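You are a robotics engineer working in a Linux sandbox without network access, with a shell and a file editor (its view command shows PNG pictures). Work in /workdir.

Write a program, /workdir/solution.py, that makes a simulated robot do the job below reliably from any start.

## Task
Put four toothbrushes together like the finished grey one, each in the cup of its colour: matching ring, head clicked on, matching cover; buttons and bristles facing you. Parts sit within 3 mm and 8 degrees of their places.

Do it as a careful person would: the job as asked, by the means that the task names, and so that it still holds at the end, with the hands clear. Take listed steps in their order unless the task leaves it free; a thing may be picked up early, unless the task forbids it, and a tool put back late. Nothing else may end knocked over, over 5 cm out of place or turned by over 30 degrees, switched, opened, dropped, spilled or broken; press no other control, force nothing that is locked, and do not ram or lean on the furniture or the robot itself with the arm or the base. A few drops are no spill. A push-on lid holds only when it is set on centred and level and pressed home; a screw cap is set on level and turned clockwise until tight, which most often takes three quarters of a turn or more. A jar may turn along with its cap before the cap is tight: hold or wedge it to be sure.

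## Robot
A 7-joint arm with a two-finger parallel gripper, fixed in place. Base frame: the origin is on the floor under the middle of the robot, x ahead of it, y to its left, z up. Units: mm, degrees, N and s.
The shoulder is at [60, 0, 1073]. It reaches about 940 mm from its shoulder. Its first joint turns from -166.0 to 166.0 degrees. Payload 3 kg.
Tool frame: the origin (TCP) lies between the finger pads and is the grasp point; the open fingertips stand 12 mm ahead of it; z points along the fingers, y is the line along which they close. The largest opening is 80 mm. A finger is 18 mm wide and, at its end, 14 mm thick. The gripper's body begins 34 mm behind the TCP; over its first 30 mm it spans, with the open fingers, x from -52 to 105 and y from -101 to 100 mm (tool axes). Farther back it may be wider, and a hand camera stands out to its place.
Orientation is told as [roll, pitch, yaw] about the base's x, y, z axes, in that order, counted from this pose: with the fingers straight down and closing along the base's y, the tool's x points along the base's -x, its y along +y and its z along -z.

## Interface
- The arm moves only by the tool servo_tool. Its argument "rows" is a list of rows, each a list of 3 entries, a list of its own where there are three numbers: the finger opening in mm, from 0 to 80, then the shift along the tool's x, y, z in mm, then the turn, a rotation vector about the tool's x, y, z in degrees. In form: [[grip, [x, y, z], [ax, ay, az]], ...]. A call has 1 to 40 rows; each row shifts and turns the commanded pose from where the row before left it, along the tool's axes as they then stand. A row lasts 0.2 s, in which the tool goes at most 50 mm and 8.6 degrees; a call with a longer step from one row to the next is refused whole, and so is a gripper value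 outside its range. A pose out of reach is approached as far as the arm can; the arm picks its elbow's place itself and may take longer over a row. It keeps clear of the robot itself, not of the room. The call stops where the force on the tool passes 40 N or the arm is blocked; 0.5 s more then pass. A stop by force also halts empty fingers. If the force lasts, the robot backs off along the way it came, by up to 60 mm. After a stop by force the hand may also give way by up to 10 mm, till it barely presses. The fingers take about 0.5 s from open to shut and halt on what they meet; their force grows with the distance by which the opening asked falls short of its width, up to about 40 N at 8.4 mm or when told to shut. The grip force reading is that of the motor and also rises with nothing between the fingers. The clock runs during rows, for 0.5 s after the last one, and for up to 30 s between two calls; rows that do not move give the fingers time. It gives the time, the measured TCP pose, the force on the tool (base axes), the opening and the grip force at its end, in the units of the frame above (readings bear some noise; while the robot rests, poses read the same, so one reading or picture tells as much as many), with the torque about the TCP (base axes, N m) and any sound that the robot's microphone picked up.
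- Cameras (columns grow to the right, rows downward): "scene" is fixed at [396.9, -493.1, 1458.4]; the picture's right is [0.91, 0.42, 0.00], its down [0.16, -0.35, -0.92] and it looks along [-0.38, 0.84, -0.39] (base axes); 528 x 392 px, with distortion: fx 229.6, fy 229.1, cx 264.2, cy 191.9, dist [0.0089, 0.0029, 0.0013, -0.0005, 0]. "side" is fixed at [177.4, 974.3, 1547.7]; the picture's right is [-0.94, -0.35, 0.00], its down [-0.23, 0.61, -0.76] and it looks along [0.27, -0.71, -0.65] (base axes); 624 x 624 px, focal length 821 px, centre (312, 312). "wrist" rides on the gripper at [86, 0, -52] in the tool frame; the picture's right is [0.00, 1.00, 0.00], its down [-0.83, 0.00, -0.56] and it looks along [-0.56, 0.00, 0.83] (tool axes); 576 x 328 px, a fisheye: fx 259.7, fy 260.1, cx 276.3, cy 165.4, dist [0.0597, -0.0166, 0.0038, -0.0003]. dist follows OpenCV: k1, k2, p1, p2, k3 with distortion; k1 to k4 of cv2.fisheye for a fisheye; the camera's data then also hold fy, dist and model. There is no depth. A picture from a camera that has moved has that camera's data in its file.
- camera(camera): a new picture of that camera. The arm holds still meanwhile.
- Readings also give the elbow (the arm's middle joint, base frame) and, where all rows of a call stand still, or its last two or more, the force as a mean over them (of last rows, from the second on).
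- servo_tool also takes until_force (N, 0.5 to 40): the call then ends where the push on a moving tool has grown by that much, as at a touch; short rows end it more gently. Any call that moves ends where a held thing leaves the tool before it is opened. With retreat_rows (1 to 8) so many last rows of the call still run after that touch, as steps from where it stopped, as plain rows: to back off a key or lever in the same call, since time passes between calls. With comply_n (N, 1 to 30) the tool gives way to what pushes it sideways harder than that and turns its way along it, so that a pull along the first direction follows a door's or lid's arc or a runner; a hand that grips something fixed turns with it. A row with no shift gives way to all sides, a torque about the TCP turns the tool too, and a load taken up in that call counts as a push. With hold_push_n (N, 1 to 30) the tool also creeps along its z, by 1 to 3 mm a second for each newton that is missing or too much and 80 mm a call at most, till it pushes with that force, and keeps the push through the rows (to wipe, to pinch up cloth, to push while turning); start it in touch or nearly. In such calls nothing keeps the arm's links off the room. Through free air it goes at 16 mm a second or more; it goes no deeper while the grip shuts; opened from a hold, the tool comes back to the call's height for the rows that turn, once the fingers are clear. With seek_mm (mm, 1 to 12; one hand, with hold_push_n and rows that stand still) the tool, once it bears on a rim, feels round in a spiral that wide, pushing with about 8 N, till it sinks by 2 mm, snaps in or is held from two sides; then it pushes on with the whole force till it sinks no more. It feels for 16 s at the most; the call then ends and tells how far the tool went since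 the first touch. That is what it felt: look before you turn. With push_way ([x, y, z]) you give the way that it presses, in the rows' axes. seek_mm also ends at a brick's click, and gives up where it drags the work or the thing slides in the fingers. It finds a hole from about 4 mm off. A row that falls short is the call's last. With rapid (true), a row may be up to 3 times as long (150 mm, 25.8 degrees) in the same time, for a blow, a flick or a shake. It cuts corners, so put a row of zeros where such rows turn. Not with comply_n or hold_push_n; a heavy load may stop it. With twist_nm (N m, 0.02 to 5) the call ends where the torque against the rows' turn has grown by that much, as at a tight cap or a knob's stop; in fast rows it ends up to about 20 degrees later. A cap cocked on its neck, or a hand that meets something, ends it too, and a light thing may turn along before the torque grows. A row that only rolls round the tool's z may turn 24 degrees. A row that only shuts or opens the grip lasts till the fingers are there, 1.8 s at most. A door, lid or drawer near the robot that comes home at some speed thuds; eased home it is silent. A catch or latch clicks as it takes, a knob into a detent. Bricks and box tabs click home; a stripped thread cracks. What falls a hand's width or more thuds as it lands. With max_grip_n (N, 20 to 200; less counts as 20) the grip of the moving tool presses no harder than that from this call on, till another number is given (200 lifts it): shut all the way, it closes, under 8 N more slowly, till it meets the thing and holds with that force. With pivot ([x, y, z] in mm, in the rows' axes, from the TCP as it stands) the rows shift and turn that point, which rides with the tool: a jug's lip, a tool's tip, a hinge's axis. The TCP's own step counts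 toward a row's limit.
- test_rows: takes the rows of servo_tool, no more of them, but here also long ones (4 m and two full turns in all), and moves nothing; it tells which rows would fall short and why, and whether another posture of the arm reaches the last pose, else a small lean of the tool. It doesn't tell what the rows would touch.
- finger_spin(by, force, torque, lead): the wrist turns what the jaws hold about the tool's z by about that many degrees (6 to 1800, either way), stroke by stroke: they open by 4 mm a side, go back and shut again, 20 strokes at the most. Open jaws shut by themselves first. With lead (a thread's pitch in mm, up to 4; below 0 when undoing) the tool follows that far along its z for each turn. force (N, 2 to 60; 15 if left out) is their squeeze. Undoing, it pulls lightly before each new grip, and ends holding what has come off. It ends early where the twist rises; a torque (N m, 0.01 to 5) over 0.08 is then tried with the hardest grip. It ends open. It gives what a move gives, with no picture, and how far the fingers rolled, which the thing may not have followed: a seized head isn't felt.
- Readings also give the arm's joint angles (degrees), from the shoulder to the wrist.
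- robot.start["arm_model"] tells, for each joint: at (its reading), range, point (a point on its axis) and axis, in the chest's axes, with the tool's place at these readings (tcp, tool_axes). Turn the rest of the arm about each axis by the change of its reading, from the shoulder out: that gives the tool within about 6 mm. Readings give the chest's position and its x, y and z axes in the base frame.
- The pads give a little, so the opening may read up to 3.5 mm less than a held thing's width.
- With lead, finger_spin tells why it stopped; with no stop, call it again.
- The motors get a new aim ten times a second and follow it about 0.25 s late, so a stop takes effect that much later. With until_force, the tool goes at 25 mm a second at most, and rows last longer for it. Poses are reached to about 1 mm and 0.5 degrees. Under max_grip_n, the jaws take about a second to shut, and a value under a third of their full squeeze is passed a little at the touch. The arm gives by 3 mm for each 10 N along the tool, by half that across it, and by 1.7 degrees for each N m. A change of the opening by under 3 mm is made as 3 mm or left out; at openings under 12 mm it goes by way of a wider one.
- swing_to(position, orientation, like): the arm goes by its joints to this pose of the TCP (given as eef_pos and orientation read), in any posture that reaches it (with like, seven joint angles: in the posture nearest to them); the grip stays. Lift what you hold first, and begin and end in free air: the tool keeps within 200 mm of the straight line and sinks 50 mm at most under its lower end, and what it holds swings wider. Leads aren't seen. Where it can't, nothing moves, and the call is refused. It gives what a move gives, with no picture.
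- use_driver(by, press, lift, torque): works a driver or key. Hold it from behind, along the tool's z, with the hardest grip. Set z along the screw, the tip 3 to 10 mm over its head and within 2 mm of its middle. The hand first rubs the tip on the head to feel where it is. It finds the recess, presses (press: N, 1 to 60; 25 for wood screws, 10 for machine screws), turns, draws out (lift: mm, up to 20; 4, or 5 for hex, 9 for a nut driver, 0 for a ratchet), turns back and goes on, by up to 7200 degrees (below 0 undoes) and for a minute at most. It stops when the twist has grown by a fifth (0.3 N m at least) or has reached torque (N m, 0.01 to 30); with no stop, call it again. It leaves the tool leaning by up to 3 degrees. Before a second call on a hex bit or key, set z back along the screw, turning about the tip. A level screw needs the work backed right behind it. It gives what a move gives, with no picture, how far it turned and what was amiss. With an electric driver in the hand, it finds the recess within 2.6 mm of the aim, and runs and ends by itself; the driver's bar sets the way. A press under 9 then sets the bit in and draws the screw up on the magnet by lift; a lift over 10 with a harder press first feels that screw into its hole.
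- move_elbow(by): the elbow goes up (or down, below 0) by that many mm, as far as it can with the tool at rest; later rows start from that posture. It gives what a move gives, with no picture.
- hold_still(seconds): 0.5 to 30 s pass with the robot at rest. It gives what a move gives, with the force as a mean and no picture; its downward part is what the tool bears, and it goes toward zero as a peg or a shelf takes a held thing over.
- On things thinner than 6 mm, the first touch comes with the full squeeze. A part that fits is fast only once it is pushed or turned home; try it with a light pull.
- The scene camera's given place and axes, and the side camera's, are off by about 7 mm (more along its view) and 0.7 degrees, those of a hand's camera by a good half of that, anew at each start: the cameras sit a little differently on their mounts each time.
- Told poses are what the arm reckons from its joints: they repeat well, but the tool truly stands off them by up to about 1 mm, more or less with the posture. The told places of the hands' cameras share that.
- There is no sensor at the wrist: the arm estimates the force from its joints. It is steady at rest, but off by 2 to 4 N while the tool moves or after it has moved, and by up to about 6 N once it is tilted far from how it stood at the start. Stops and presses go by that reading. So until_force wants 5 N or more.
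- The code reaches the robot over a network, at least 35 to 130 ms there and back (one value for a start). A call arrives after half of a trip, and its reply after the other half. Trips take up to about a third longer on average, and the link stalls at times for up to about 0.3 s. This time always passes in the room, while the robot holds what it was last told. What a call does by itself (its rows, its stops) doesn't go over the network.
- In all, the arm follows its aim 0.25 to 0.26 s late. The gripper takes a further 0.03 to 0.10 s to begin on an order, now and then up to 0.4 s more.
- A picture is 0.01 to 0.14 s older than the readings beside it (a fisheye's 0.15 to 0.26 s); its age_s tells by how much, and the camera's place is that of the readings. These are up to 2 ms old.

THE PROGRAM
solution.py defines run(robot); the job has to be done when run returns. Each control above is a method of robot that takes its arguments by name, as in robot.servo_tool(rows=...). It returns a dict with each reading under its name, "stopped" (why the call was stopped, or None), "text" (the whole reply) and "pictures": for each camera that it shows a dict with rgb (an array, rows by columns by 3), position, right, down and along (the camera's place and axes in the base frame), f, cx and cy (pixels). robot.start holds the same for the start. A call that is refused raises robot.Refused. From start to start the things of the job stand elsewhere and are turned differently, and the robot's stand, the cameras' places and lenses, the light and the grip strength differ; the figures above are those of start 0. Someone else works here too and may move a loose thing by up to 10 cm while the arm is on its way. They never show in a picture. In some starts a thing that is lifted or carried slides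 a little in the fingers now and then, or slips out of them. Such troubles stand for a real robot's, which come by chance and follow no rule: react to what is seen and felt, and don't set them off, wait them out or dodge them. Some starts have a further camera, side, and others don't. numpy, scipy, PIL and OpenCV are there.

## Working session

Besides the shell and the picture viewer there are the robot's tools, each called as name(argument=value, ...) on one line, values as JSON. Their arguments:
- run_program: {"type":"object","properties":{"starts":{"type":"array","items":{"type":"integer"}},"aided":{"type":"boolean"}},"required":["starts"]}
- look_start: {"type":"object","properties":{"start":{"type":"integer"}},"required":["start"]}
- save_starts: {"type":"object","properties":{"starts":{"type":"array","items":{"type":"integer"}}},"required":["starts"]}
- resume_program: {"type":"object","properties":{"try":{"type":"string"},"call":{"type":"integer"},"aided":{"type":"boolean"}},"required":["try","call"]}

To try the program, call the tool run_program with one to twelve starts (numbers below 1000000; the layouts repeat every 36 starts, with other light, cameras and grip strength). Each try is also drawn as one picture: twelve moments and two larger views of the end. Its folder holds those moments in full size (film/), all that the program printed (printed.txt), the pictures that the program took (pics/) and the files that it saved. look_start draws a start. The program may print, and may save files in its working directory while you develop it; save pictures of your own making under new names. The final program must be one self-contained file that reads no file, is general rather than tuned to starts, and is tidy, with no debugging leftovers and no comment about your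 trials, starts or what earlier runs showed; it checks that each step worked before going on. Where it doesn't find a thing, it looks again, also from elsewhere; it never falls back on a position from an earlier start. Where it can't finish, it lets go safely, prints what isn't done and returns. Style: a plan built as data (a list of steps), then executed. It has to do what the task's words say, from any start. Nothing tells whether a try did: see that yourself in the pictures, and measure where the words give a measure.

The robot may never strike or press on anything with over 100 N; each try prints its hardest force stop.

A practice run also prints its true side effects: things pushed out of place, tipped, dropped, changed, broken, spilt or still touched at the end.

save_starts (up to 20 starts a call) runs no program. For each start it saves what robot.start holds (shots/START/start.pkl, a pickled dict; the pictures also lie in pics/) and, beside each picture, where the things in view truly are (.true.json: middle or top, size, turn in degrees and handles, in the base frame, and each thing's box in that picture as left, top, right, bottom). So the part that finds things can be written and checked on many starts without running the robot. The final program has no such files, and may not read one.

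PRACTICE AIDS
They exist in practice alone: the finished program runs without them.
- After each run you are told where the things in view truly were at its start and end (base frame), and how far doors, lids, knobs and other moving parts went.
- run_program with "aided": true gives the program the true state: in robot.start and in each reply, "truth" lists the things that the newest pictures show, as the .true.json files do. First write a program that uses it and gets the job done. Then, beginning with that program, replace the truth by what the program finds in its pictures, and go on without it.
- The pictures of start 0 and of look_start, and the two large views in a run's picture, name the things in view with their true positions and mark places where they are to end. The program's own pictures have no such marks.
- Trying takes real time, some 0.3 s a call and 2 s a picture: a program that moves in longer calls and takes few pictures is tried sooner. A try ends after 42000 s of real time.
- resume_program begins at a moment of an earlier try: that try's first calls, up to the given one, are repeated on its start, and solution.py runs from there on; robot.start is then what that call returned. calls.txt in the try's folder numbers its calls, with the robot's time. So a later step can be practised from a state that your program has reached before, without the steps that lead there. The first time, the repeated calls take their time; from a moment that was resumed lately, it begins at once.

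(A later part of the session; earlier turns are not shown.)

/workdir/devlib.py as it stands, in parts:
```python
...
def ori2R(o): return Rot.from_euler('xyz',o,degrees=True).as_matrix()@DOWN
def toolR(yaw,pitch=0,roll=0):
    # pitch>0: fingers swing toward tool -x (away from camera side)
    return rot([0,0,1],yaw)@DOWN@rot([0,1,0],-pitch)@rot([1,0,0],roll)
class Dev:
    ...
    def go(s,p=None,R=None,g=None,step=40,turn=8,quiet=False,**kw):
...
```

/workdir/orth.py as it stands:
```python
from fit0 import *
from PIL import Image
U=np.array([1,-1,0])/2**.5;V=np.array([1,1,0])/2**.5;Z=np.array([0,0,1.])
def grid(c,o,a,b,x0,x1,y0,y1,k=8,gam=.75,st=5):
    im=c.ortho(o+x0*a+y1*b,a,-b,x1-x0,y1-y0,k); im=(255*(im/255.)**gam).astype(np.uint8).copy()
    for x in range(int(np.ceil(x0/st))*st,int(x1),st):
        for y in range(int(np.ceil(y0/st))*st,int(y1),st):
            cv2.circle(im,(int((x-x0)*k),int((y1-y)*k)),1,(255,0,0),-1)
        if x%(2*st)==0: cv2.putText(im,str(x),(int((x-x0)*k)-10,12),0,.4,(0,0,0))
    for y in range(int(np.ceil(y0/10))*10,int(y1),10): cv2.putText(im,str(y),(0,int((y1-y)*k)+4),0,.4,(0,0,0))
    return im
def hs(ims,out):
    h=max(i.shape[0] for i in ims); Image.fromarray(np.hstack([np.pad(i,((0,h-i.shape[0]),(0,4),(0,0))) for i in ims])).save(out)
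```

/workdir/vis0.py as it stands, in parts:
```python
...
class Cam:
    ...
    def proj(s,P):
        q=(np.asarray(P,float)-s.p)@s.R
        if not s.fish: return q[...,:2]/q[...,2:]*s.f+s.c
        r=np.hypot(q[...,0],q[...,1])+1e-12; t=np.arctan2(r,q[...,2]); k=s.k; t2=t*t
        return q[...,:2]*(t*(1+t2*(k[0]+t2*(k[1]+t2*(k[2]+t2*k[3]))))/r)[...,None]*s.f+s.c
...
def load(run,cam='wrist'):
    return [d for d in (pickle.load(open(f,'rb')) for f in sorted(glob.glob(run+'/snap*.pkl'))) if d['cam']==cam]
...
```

run_program(starts=[2,11,8,34], aided=true)

```text
start 2: the program ran to its end; ended at 75 s after 77 calls; force stops 0; side effects: none; picture: runs/008_start2/film.png
truly, at the start (base frame, mm): toothbrush handle middle [503.0, 470.0, 950.0], turned -45.0 degrees; marker ring middle [410.0, 402.0, 872.0], turned 4.0 degrees; bristle cover middle [395.0, 308.0, 870.0], turned -69.0 degrees; toothbrush handle middle [463.0, 510.0, 950.0], turned -45.0 degrees; marker ring middle [468.0, 324.0, 872.0], turned -180.0 degrees; bristle cover middle [344.0, 347.0, 874.0], turned -131.0 degrees; toothbrush handle middle [423.0, 550.0, 950.0], turned -45.0 degrees; marker ring middle [486.0, 243.0, 864.0], turned 57.0 degrees; bristle cover middle [509.0, 212.0, 874.0], turned -62.0 degrees; toothbrush handle middle [542.0, 431.0, 950.0], turned -45.0 degrees; marker ring middle [330.0, 472.0, 872.0], turned -126.0 degrees; bristle cover middle [628.0, 402.0, 874.0], turned 73.0 degrees; brush head middle [385.0, 511.0, 910.0], turned -45.0 degrees; brush head middle [424.0, 471.0, 910.0], turned -45.0 degrees; brush head middle [464.0, 432.0, 910.0], turned -45.0 degrees; brush head middle [504.0, 392.0, 910.0], turned -45.0 degrees
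truly, at the end (base frame, mm): toothbrush handle middle [503.0, 470.0, 950.0], turned -45.0 degrees; marker ring middle [410.0, 402.0, 872.0], turned 4.0 degrees; bristle cover middle [395.0, 308.0, 870.0], turned -69.0 degrees; toothbrush handle middle [463.0, 510.0, 950.0], turned -45.0 degrees; marker ring middle [468.0, 324.0, 872.0], turned -180.0 degrees; bristle cover middle [344.0, 347.0, 874.0], turned -131.0 degrees; marker ring middle [486.0, 243.0, 864.0], turned 57.0 degrees; bristle cover middle [509.0, 212.0, 874.0], turned -62.0 degrees; toothbrush handle middle [542.0, 431.0, 950.0], turned -45.0 degrees; marker ring middle [330.0, 472.0, 872.0], turned -126.0 degrees; bristle cover middle [628.0, 402.0, 874.0], turned 73.0 degrees; brush head middle [424.0, 471.0, 910.0], turned -45.0 degrees; brush head middle [464.0, 432.0, 910.0], turned -45.0 degrees; brush head middle [504.0, 392.0, 910.0], turned -45.0 degrees; finished toothbrush middle [703.0, 173.0, 992.0], turned -45.0 degrees; family toothbrush stand middle [633.0, 244.0, 881.0], turned -45.0 degrees

start 11: the program ran to its end; ended at 116 s after 107 calls; force stops 0; side effects: none; picture: runs/008_start11/film.png
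truly, at the start (base frame, mm): toothbrush handle middle [467.0, 506.0, 950.0], turned -45.0 degrees; marker ring middle [361.0, 477.0, 872.0], turned 161.0 degrees; bristle cover middle [347.0, 357.0, 878.0], turned -84.0 degrees; toothbrush handle middle [428.0, 545.0, 950.0], turned -45.0 degrees; marker ring middle [317.0, 402.0, 869.0], turned -26.0 degrees; bristle cover middle [316.0, 513.0, 882.0], turned -45.0 degrees; toothbrush handle middle [388.0, 585.0, 950.0], turned -45.0 degrees; marker ring middle [455.0, 238.0, 864.0], turned 85.0 degrees; bristle cover middle [431.0, 318.0, 870.0], turned -150.0 degrees; toothbrush handle middle [507.0, 466.0, 950.0], turned -45.0 degrees; marker ring middle [407.0, 423.0, 872.0], turned -108.0 degrees; bristle cover middle [570.0, 422.0, 874.0], turned -15.0 degrees; brush head middle [350.0, 546.0, 910.0], turned -45.0 degrees; brush head middle [389.0, 507.0, 910.0], turned -45.0 degrees; brush head middle [429.0, 467.0, 910.0], turned -45.0 degrees; brush head middle [468.0, 427.0, 910.0], turned -45.0 degrees
truly, at the end (base frame, mm): toothbrush handle middle [467.0, 506.0, 950.0], turned -45.0 degrees; marker ring middle [361.0, 477.0, 872.0], turned 161.0 degrees; bristle cover middle [347.0, 357.0, 878.0], turned -84.0 degrees; toothbrush handle middle [428.0, 545.0, 950.0], turned -45.0 degrees; marker ring middle [317.0, 402.0, 869.0], turned -26.0 degrees; bristle cover middle [316.0, 513.0, 882.0], turned -45.0 degrees; toothbrush handle middle [388.0, 585.0, 950.0], turned -45.0 degrees; marker ring middle [455.0, 238.0, 864.0], turned 85.0 degrees; bristle cover middle [431.0, 318.0, 870.0], turned -150.0 degrees; toothbrush handle middle [507.0, 466.0, 950.0], turned -45.0 degrees; marker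 ring middle [407.0, 423.0, 872.0], turned -108.0 degrees; bristle cover middle [570.0, 422.0, 874.0], turned -15.0 degrees; brush head middle [350.0, 546.0, 910.0], turned -45.0 degrees; brush head middle [389.0, 507.0, 910.0], turned -45.0 degrees; brush head middle [429.0, 467.0, 910.0], turned -45.0 degrees; brush head middle [468.0, 427.0, 910.0], turned -45.0 degrees

start 8: the program ran to its end; ended at 65 s after 65 calls; force stops 0; side effects: none; picture: runs/008_start8/film.png
truly, at the start (base frame, mm): toothbrush handle middle [467.0, 576.0, 950.0], turned -45.0 degrees; marker ring middle [259.0, 561.0, 872.0], turned -87.0 degrees; bristle cover middle [337.0, 549.0, 882.0], turned -102.0 degrees; toothbrush handle middle [428.0, 616.0, 950.0], turned -45.0 degrees; marker ring middle [472.0, 312.0, 864.0], turned 103.0 degrees; bristle cover middle [597.0, 505.0, 874.0], turned 21.0 degrees; toothbrush handle middle [388.0, 655.0, 950.0], turned -45.0 degrees; marker ring middle [330.0, 491.0, 872.0], turned 118.0 degrees; bristle cover middle [479.0, 450.0, 869.0], turned -4.0 degrees; toothbrush handle middle [507.0, 537.0, 950.0], turned -45.0 degrees; marker ring middle [453.0, 357.0, 864.0], turned -149.0 degrees; bristle cover middle [303.0, 626.0, 874.0], turned 140.0 degrees; brush head middle [350.0, 617.0, 910.0], turned -45.0 degrees; brush head middle [389.0, 577.0, 910.0], turned -45.0 degrees; brush head middle [429.0, 538.0, 910.0], turned -45.0 degrees; brush head middle [468.0, 498.0, 910.0], turned -45.0 degrees
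truly, at the end (base frame, mm): toothbrush handle middle [467.0, 576.0, 950.0], turned -45.0 degrees; marker ring middle [259.0, 561.0, 872.0], turned -87.0 degrees; bristle cover middle [337.0, 549.0, 882.0], turned -102.0 degrees; toothbrush handle middle [428.0, 616.0, 950.0], turned -45.0 degrees; marker ring middle [472.0, 312.0, 864.0], turned 103.0 degrees; bristle cover middle [597.0, 505.0, 874.0], turned 21.0 degrees; toothbrush handle middle [388.0, 655.0, 950.0], turned -45.0 degrees; marker ring middle [330.0, 491.0, 872.0], turned 118.0 degrees; bristle cover middle [479.0, 450.0, 869.0], turned -4.0 degrees; toothbrush handle middle [507.0, 537.0, 950.0], turned -45.0 degrees; marker ring middle [453.0, 357.0, 864.0], turned -149.0 degrees; bristle cover middle [303.0, 626.0, 874.0], turned 140.0 degrees; brush head middle [350.0, 617.0, 910.0], turned -45.0 degrees; brush head middle [389.0, 577.0, 910.0], turned -45.0 degrees; brush head middle [429.0, 538.0, 910.0], turned -45.0 degrees; brush head middle [468.0, 498.0, 910.0], turned -45.0 degrees

start 34: the program ran to its end; ended at 68 s after 65 calls; force stops 0; side effects: none; picture: runs/008_start34/film.png
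truly, at the start (base frame, mm): toothbrush handle middle [573.0, 541.0, 950.0], turned -45.0 degrees; marker ring middle [587.0, 276.0, 864.0], turned 70.0 degrees; bristle cover middle [395.0, 431.0, 874.0], turned 26.0 degrees; toothbrush handle middle [534.0, 581.0, 950.0], turned -45.0 degrees; marker ring middle [699.0, 471.0, 864.0], turned -118.0 degrees; bristle cover middle [414.0, 486.0, 882.0], turned 102.0 degrees; toothbrush handle middle [494.0, 620.0, 950.0], turned -45.0 degrees; marker ring middle [414.0, 552.0, 872.0], turned 10.0 degrees; bristle cover middle [552.0, 308.0, 874.0], turned -90.0 degrees; toothbrush handle middle [613.0, 501.0, 950.0], turned -45.0 degrees; marker ring middle [356.0, 533.0, 869.0], turned -128.0 degrees; bristle cover middle [467.0, 357.0, 874.0], turned -30.0 degrees; brush head middle [456.0, 582.0, 910.0], turned -45.0 degrees; brush head middle [495.0, 542.0, 910.0], turned -45.0 degrees; brush head middle [535.0, 502.0, 910.0], turned -45.0 degrees; brush head middle [575.0, 463.0, 910.0], turned -45.0 degrees
truly, at the end (base frame, mm): toothbrush handle middle [573.0, 541.0, 950.0], turned -45.0 degrees; marker ring middle [587.0, 276.0, 864.0], turned 70.0 degrees; bristle cover middle [395.0, 431.0, 874.0], turned 26.0 degrees; toothbrush handle middle [534.0, 581.0, 950.0], turned -45.0 degrees; marker ring middle [699.0, 471.0, 864.0], turned -118.0 degrees; bristle cover middle [414.0, 486.0, 882.0], turned 102.0 degrees; toothbrush handle middle [494.0, 620.0, 950.0], turned -45.0 degrees; marker ring middle [414.0, 552.0, 872.0], turned 10.0 degrees; bristle cover middle [552.0, 308.0, 874.0], turned -90.0 degrees; toothbrush handle middle [613.0, 501.0, 950.0], turned -45.0 degrees; marker ring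 middle [356.0, 533.0, 869.0], turned -128.0 degrees; bristle cover middle [467.0, 357.0, 874.0], turned -30.0 degrees; brush head middle [456.0, 582.0, 910.0], turned -45.0 degrees; brush head middle [495.0, 542.0, 910.0], turned -45.0 degrees; brush head middle [535.0, 502.0, 910.0], turned -45.0 degrees; brush head middle [575.0, 463.0, 910.0], turned -45.0 degrees
```

```bash
cd /workdir
python3 - <<'E'
from orth import *
S=load('runs/008_start2','side')
print([ {k:t[k] for k in ('name','size','foot_top_z')} for t in load('runs/008_start2')[3]['truth'] if 'fin' in t['name'] or 'stand' in t['name']], set(t['name'] for d in load('runs/008_start2') for t in d['truth']))
ims=[]
for d,ax in zip(S,(0,1,0)):
    R=ori2R(d['ori']); c=Cam(d); print(np.round(R.T@(c.p-d['p'])))
    ims.append(grid(c,d['p'],R[:,ax],-R[:,2],-115,115,-20,200,2.7,.6,10))
hs(ims,'v/a.png')
rows=[]
for s in (2,11,8,34):
    D=load(f'runs/008_start{s}')
    for tag in sorted(set(d['tag'] for d in D)-{'survey'}):
        r=[]
        for d in D:
            if d['tag']==tag:
                q=Cam(d).proj(np.r_[d['p'][:2],872]); k=1 if d['p'][2]<1000 else .65
                r.append(cv2.resize(cv2.getRectSubPix(d['rgb'],(int(70*k),int(70*k)),tuple(q)),(160,160),interpolation=cv2.INTER_CUBIC))
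        rows.append(np.hstack(r))
hs([np.vstack(rows[:3]),np.vstack(rows[3:])],'v/b.png')
E
```

```text
[] {'bristle cover', 'marker ring', 'brush head', 'toothbrush handle'}
[-317.  -78. -407.]
[-318.  -78. -406.]
[-259.   -4. -390.]
```

View /workdir/v/a.png

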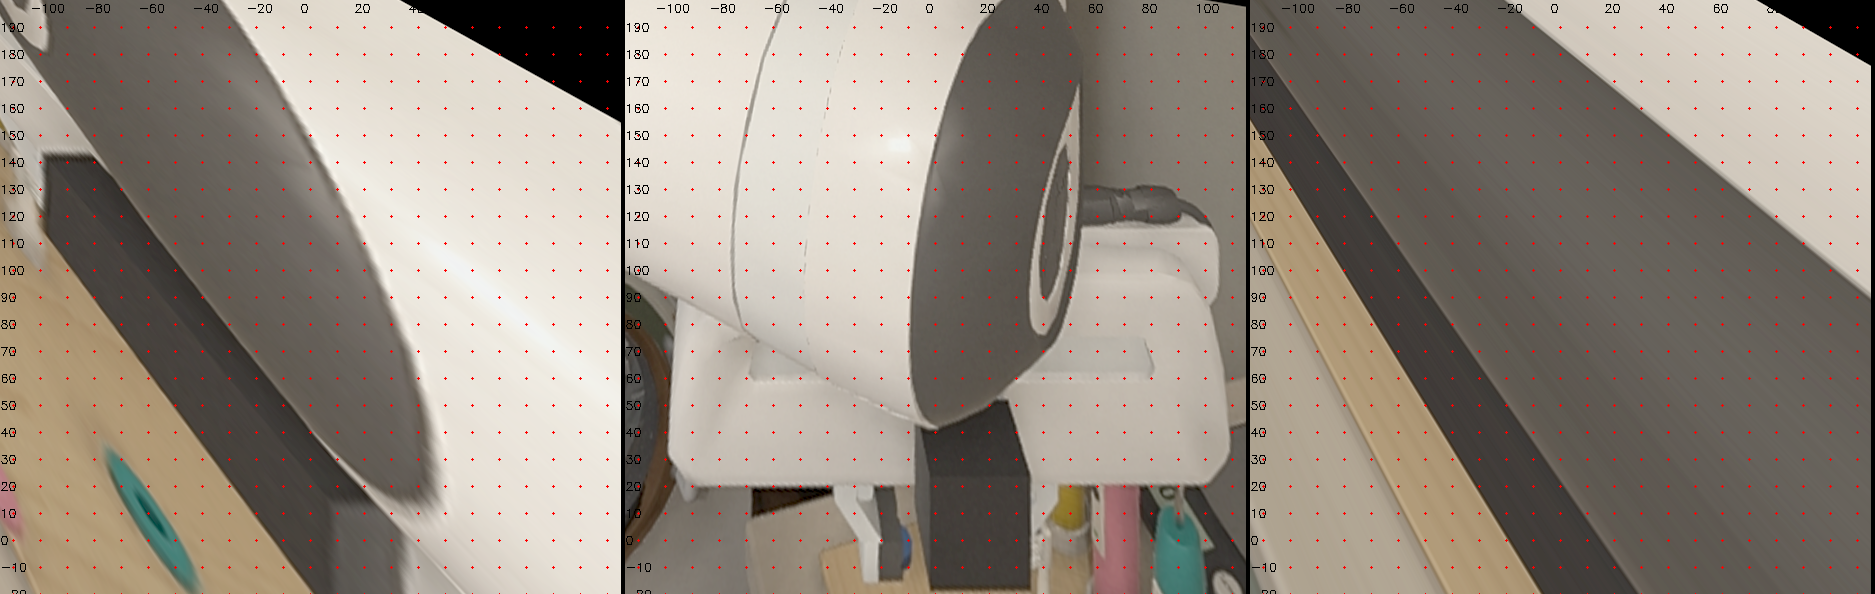

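View /workdir/v/b.png

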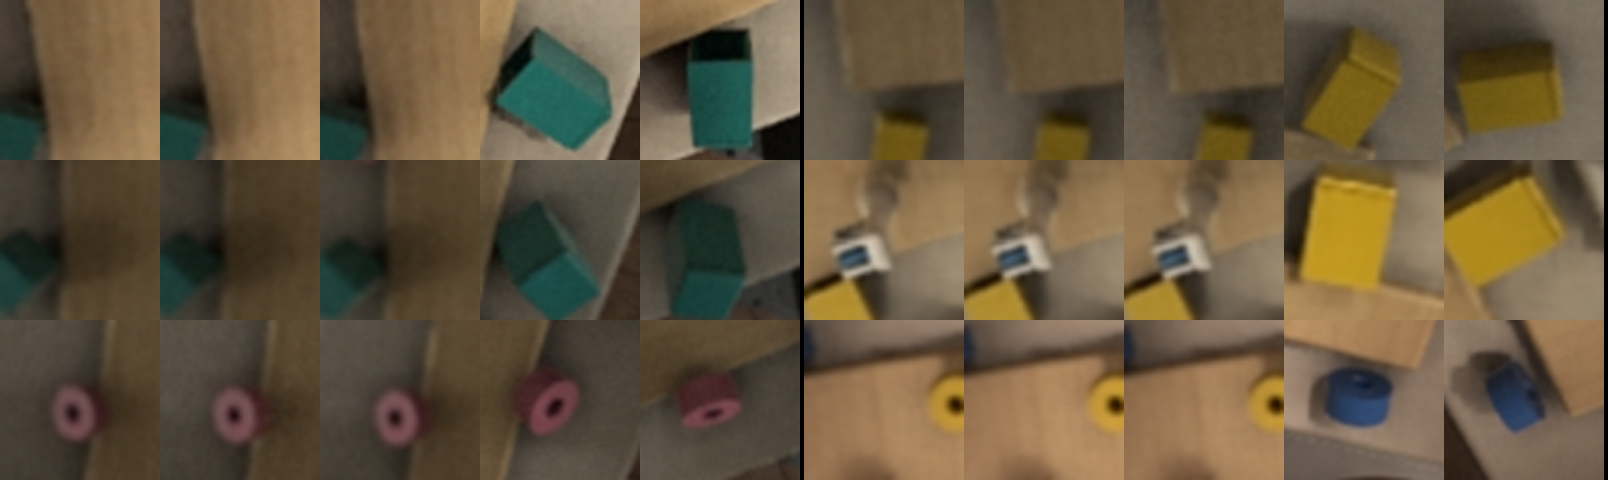

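```bash
cd /workdir; grep -v '^go' runs/008_start2/log.txt | head -2 | cut -c1-300; cat > exp.py <<'E'
def run(robot):
    import sys; sys.stdout=open('log.txt','w',buffering=1)
    d=Dev(robot)
    U=np.array([1,-1,0])/2**.5;V=np.array([1,1,0])/2**.5;Z=np.array([0,0,1.])
    O=np.array([404,587,0.])
    P=lambda u,v,z:O+u*U+v*V+z*Z
    top=P(454.7,-84.3,1107); R=toolR(45)
    d.go(top+60*Z,R,30)
    def probe(x,y):
        p=top-R@[x,y,0]; d.go(p+20*Z,R,quiet=True)
        L=robot.servo_tool(rows=[[30,[0,0,5],[0,0,0]]]*34,until_force=6)
        z=L['eef_pos'][2]; d.p=np.r_[p[:2],z]; print('probe',x,y,round(z-1107,1)); d.go(p+20*Z,quiet=True)
    for x in (-70,-64,-61,-58,-50,-30,-22,22,28,31,34,37,40,43,46,50,55,60,65,70,80,90,100,105,110,114,118): probe(x,0)
    for x in (-50,-43,-40,-37,-34,-31,-28,28,31,34,37,40,43,50): probe(x,65)
    for y in (30,36,39,42,45,48,51,54,60,90,100,104,108,111,114,-104,-108,-111,-114): probe(0,y)
    for y in (20,23,26,29,32,-23,-26,-29): probe(-55,y)
    for y in (18,21,24,27,-21,-24): probe(88,y)
E
cat devlib.py exp.py > solution.py
```

```text
    : [385.2, -26.9, 1081.1] | out of reach, approached as far as the arm can: row 15 (row 15: joint 2, 7 at its end (1 is at the shoulder); short by 10.0 mm and 7.0 degrees) | joints allow a turn about the tool's z of: [360.0, 0.0] | 
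    : [384.9, -28.1, 1079.2] | out of reach, approached as far as the arm can: row 1 (row 1: joint 2, 7 at its end (1 is at the shoulder); short by 34.0 mm and 4.0 degrees) | joints allow a turn about the tool's z of: [360.0, 0.0] | 
```

run_program(starts=[3], aided=true)

```text
start 3: the program ran to its end; ended at 568 s after 223 calls; force stops 1, the hardest at 40 N; side effects: none; picture: runs/009_start3/film.png
truly, at the start (base frame, mm): toothbrush handle middle [484.0, 508.0, 950.0], turned -45.0 degrees; marker ring middle [401.0, 421.0, 872.0], turned -150.0 degrees; bristle cover middle [306.0, 385.0, 874.0], turned 72.0 degrees; toothbrush handle middle [444.0, 547.0, 950.0], turned -45.0 degrees; marker ring middle [652.0, 371.0, 864.0], turned 60.0 degrees; bristle cover middle [407.0, 307.0, 874.0], turned -110.0 degrees; toothbrush handle middle [404.0, 587.0, 950.0], turned -45.0 degrees; marker ring middle [526.0, 211.0, 864.0], turned 101.0 degrees; bristle cover middle [349.0, 350.0, 874.0], turned -98.0 degrees; toothbrush handle middle [523.0, 468.0, 950.0], turned -45.0 degrees; marker ring middle [258.0, 500.0, 864.0], turned -176.0 degrees; bristle cover middle [292.0, 454.0, 882.0], turned 160.0 degrees; brush head middle [366.0, 548.0, 910.0], turned -45.0 degrees; brush head middle [405.0, 509.0, 910.0], turned -45.0 degrees; brush head middle [445.0, 469.0, 910.0], turned -45.0 degrees; brush head middle [485.0, 430.0, 910.0], turned -45.0 degrees
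truly, at the end (base frame, mm): toothbrush handle middle [484.0, 508.0, 950.0], turned -45.0 degrees; marker ring middle [401.0, 421.0, 872.0], turned -150.0 degrees; bristle cover middle [306.0, 385.0, 874.0], turned 72.0 degrees; toothbrush handle middle [444.0, 547.0, 950.0], turned -45.0 degrees; marker ring middle [652.0, 371.0, 864.0], turned 60.0 degrees; bristle cover middle [407.0, 307.0, 874.0], turned -110.0 degrees; toothbrush handle middle [404.0, 587.0, 950.0], turned -45.0 degrees; marker ring middle [526.0, 211.0, 864.0], turned 101.0 degrees; bristle cover middle [349.0, 350.0, 874.0], turned -98.0 degrees; toothbrush handle middle [523.0, 468.0, 950.0], turned -45.0 degrees; marker ring middle [258.0, 500.0, 864.0], turned -176.0 degrees; bristle cover middle [292.0, 454.0, 882.0], turned 160.0 degrees; brush head middle [366.0, 548.0, 910.0], turned -45.0 degrees; brush head middle [405.0, 509.0, 910.0], turned -45.0 degrees; brush head middle [445.0, 469.0, 910.0], turned -45.0 degrees; brush head middle [485.0, 430.0, 910.0], turned -45.0 degrees
```

```bash
cd /workdir; grep '^probe' runs/009_start3/log.txt | cut -c7- | tr '\n' ';'
```

```text
-70 0 -149.7;-64 0 -150.1;-61 0 -43.8;-58 0 -44.0;-50 0 -43.9;-30 0 -43.9;-22 0 -32.9;22 0 -32.8;28 0 -83.5;31 0 -82.3;34 0 -81.4;37 0 -80.1;40 0 -79.1;43 0 -77.7;46 0 -76.7;50 0 -75.3;55 0 -73.0;60 0 -70.9;65 0 -61.5;70 0 -57.7;80 0 -51.4;90 0 -47.9;100 0 -48.2;105 0 -146.3;110 0 -144.5;114 0 -143.0;118 0 -121.1;-50 65 -150.1;-43 65 -149.7;-40 65 -150.3;-37 65 -150.0;-34 65 -150.0;-31 65 -150.2;-28 65 -90.0;28 65 -90.5;31 65 -150.1;34 65 -149.5;37 65 -150.4;40 65 -150.1;43 65 -150.1;50 65 -149.9;0 30 13.5;0 36 13.8;0 39 -4.3;0 42 -32.5;0 45 -32.7;0 48 -32.8;0 51 -32.8;0 54 -32.9;0 60 -33.0;0 90 -33.1;0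 100 -33.4;0 104 -149.9;0 108 -150.6;0 111 -150.2;0 114 -149.8;0 -104 -149.7;0 -108 -150.1;0 -111 -150.7;0 -114 -149.9;-55 20 -44.1;-55 23 -44.7;-55 26 -149.5;-55 29 -149.9;-55 32 -149.9;-55 -23 -43.8;-55 -26 -150.4;-55 -29 -149.9;88 18 -48.5;88 21 -150.9;88 24 -149.6;88 27 -149.6;88 -21 -48.4;88 -24 -150.5;
```

```bash
cd /workdir && ls && cat devlib.py && cat vis0.py
```

```text
cal0.py
crop.py
devlib.py
exp.py
fing.py
fit0.py
m3.npy
orth.py
pics
runs
sheet.py
shots
solution.py
start0
summ.py
v
vis0.py
import numpy as np, pickle, time, os
from scipy.spatial.transform import Rotation as Rot
DOWN=np.diag([-1.,1.,-1.])
def rot(axis,deg): return Rot.from_rotvec(np.radians(deg)*np.asarray(axis,float)).as_matrix()
def ori2R(o): return Rot.from_euler('xyz',o,degrees=True).as_matrix()@DOWN
def toolR(yaw,pitch=0,roll=0):
    # pitch>0: fingers swing toward tool -x (away from camera side)
    return rot([0,0,1],yaw)@DOWN@rot([0,1,0],-pitch)@rot([1,0,0],roll)
class Dev:
    def __init__(s,robot):
        s.r=robot; s.last=robot.start
        s.p=np.array(s.last['eef_pos']); s.R=ori2R(s.last['orientation']); s.g=s.last['gripper_width']; s.n=0; s.log=[]
    def rows(s,p,R,step=40,turn=8):
        rv=Rot.from_matrix(s.R.T@R).as_rotvec(degrees=True)
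        n=max(1,int(np.ceil(max(np.linalg.norm(p-s.p)/step,np.linalg.norm(rv)/turn))))
        out=[];Rc=s.R;dR=Rot.from_rotvec(rv/n,degrees=True).as_matrix()
        for i in range(n):
            out.append([float(s.g),(Rc.T@(p-s.p)/n).tolist(),(rv/n).tolist()]);Rc=Rc@dR
        return out
    def go(s,p=None,R=None,g=None,step=40,turn=8,quiet=False,**kw):
        p=s.p if p is None else np.array(p,float); R=s.R if R is None else R
        if g is not None: s.g=g
        rows=s.rows(p,R,step,turn)
        for i in range(0,len(rows),40):
            t=time.time()
            s.last=s.r.servo_tool(rows=rows[i:i+40],**kw)
            if s.last['stopped']: break
        L=s.last
        pm=np.array(L['eef_pos']);Rm=ori2R(L['orientation'])
        if not quiet: print('go',np.round(p,1),'err',np.round(pm-p,2),np.round(Rot.from_matrix(Rm@R.T).as_rotvec(degrees=True),2),'F',L['ft_force'],'w',L['gripper_width'],L['grasp_force'],'t',L['t'],L['stopped'],list(L['pictures']),'%.1fs'%(time.time()-t))
        if L['stopped'] or 'out of reach' in L['text']: s.p,s.R=pm,Rm; print('   ',L['text'].split('elbow')[1].split('chest')[0].replace('\n',' | '))
        else: s.p,s.R=p,R
        return L
    def snap(s,cam='wrist',tag=''):
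        L=s.r.camera(camera=cam)
        d=dict(L['pictures'][cam]); d.update(p=np.array(L.get('eef_pos',s.last['eef_pos'])),ori=L.get('orientation',s.last['orientation']),w=s.last['gripper_width'],cam=cam,tag=tag,truth=L.get('truth'),q=s.last['joint angles'])
        pickle.dump(d,open('snap%03d.pkl'%s.n,'wb')); s.n+=1
        return L
    def look(s,target,yaw,pitch=0,dist=110,off=0,tag=''):
        # put target at distance dist from the camera, off degrees from the optical axis toward the TCP
        R=toolR(yaw,pitch); a=np.radians(34.2+off)
        pt=np.array([87,0,-53.])+dist*np.array([-np.sin(a),0,np.cos(a)])
        s.go(np.array(target)-R@pt,R); s.r.hold_still(seconds=0.5); s.snap(tag=tag)
import numpy as np,pickle,glob,cv2
from scipy.spatial.transform import Rotation as Rot
from scipy.optimize import least_squares
from devlib import *
class Cam:
    def __init__(s,d,m=np.zeros(9)):
        s.d=d; s.rgb=d['rgb']; R=np.c_[d['right'],d['down'],d['along']]; u,_,v=np.linalg.svd(R); s.R0=u@v; s.p0=np.array(d['position']); s.set(m)
    def set(s,m):
        d=s.d; s.R=s.R0@Rot.from_rotvec(m[3:6],degrees=True).as_matrix(); s.p=s.p0+s.R0@m[:3]
        s.f=np.array([d['f'],d.get('fy',d['f'])])*(1+m[6]/100); s.c=np.array([d['cx'],d['cy']])+m[7:9]; s.k=d.get('dist'); s.fish=d.get('model')=='fisheye'; return s
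    def proj(s,P):
        q=(np.asarray(P,float)-s.p)@s.R
        if not s.fish: return q[...,:2]/q[...,2:]*s.f+s.c
        r=np.hypot(q[...,0],q[...,1])+1e-12; t=np.arctan2(r,q[...,2]); k=s.k; t2=t*t
        return q[...,:2]*(t*(1+t2*(k[0]+t2*(k[1]+t2*(k[2]+t2*k[3]))))/r)[...,None]*s.f+s.c
    def ray(s,px):
        x=(np.asarray(px,float)-s.c)/s.f; r=np.linalg.norm(x,axis=-1)+1e-12; t=r.copy(); k=s.k
        for i in range(8): t2=t*t; t=r/(1+t2*(k[0]+t2*(k[1]+t2*(k[2]+t2*k[3]))))
        return np.concatenate([x*(np.sin(t)/r)[...,None],np.cos(t)[...,None]],-1)@s.R.T
    def ortho(s,o,a,b,w,h,k):
        i,j=np.meshgrid(np.arange(int(w*k))/k,np.arange(int(h*k))/k)
        px=s.proj(np.array(o)+i[...,None]*np.array(a)+j[...,None]*np.array(b)).astype(np.float32)
        return cv2.remap(s.rgb,px[...,0],px[...,1],cv2.INTER_CUBIC)
def load(run,cam='wrist'):
    return [d for d in (pickle.load(open(f,'rb')) for f in sorted(glob.glob(run+'/snap*.pkl'))) if d['cam']==cam]
def epi(a,b,pa,pb):
    ra,rb=a.ray(pa),b.ray(pb); t=b.p-a.p
    na=np.cross(t,ra); nb=np.cross(t,rb)
    return (na*rb).sum(-1)/np.sqrt((na**2).sum(-1)+(nb**2).sum(-1))*260
def match(cams):
    sift=cv2.SIFT_create(contrastThreshold=0.02,enable_precise_upscale=True); F=[]
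    for c in cams:
        m=np.full(c.rgb.shape[:2],255,np.uint8); m[215:,:200]=0; m[215:,350:]=0; m[310:]=0; m[:,:25]=0;m[:,530:]=0
        k,de=sift.detectAndCompute(cv2.cvtColor(c.rgb,cv2.COLOR_RGB2GRAY),m); F.append((np.array([x.pt for x in k]),de))
    M=[]
    for i in range(len(cams)):
        for j in range(i):
            if np.linalg.norm(cams[i].p-cams[j].p)<20: continue
            mm=[a for a,b in cv2.BFMatcher().knnMatch(F[i][1],F[j][1],k=2) if a.distance<0.75*b.distance]
            if len(mm)<5: continue
            pa=F[i][0][[a.queryIdx for a in mm]];pb=F[j][0][[a.trainIdx for a in mm]]
            ok=np.abs(epi(cams[i],cams[j],pa,pb))<8
            if ok.sum()>10: M.append((i,j,pa[ok],pb[ok]))
    return M
def calib(cams,M,n=6):
    def res(x):
        m=np.r_[x,np.zeros(9-n)]
        for c in cams: c.set(m)
        return np.concatenate([epi(cams[i],cams[j],a,b) for i,j,a,b in M])
    r=least_squares(res,np.zeros(n),loss='soft_l1',f_scale=0.3);r=least_squares(res,r.x,loss='cauchy',f_scale=0.3)
    e=res(r.x); print(np.round(r.x,3),len(e),'mad',np.median(np.abs(e))*1.48)
    return np.r_[r.x,np.zeros(9-n)]
```

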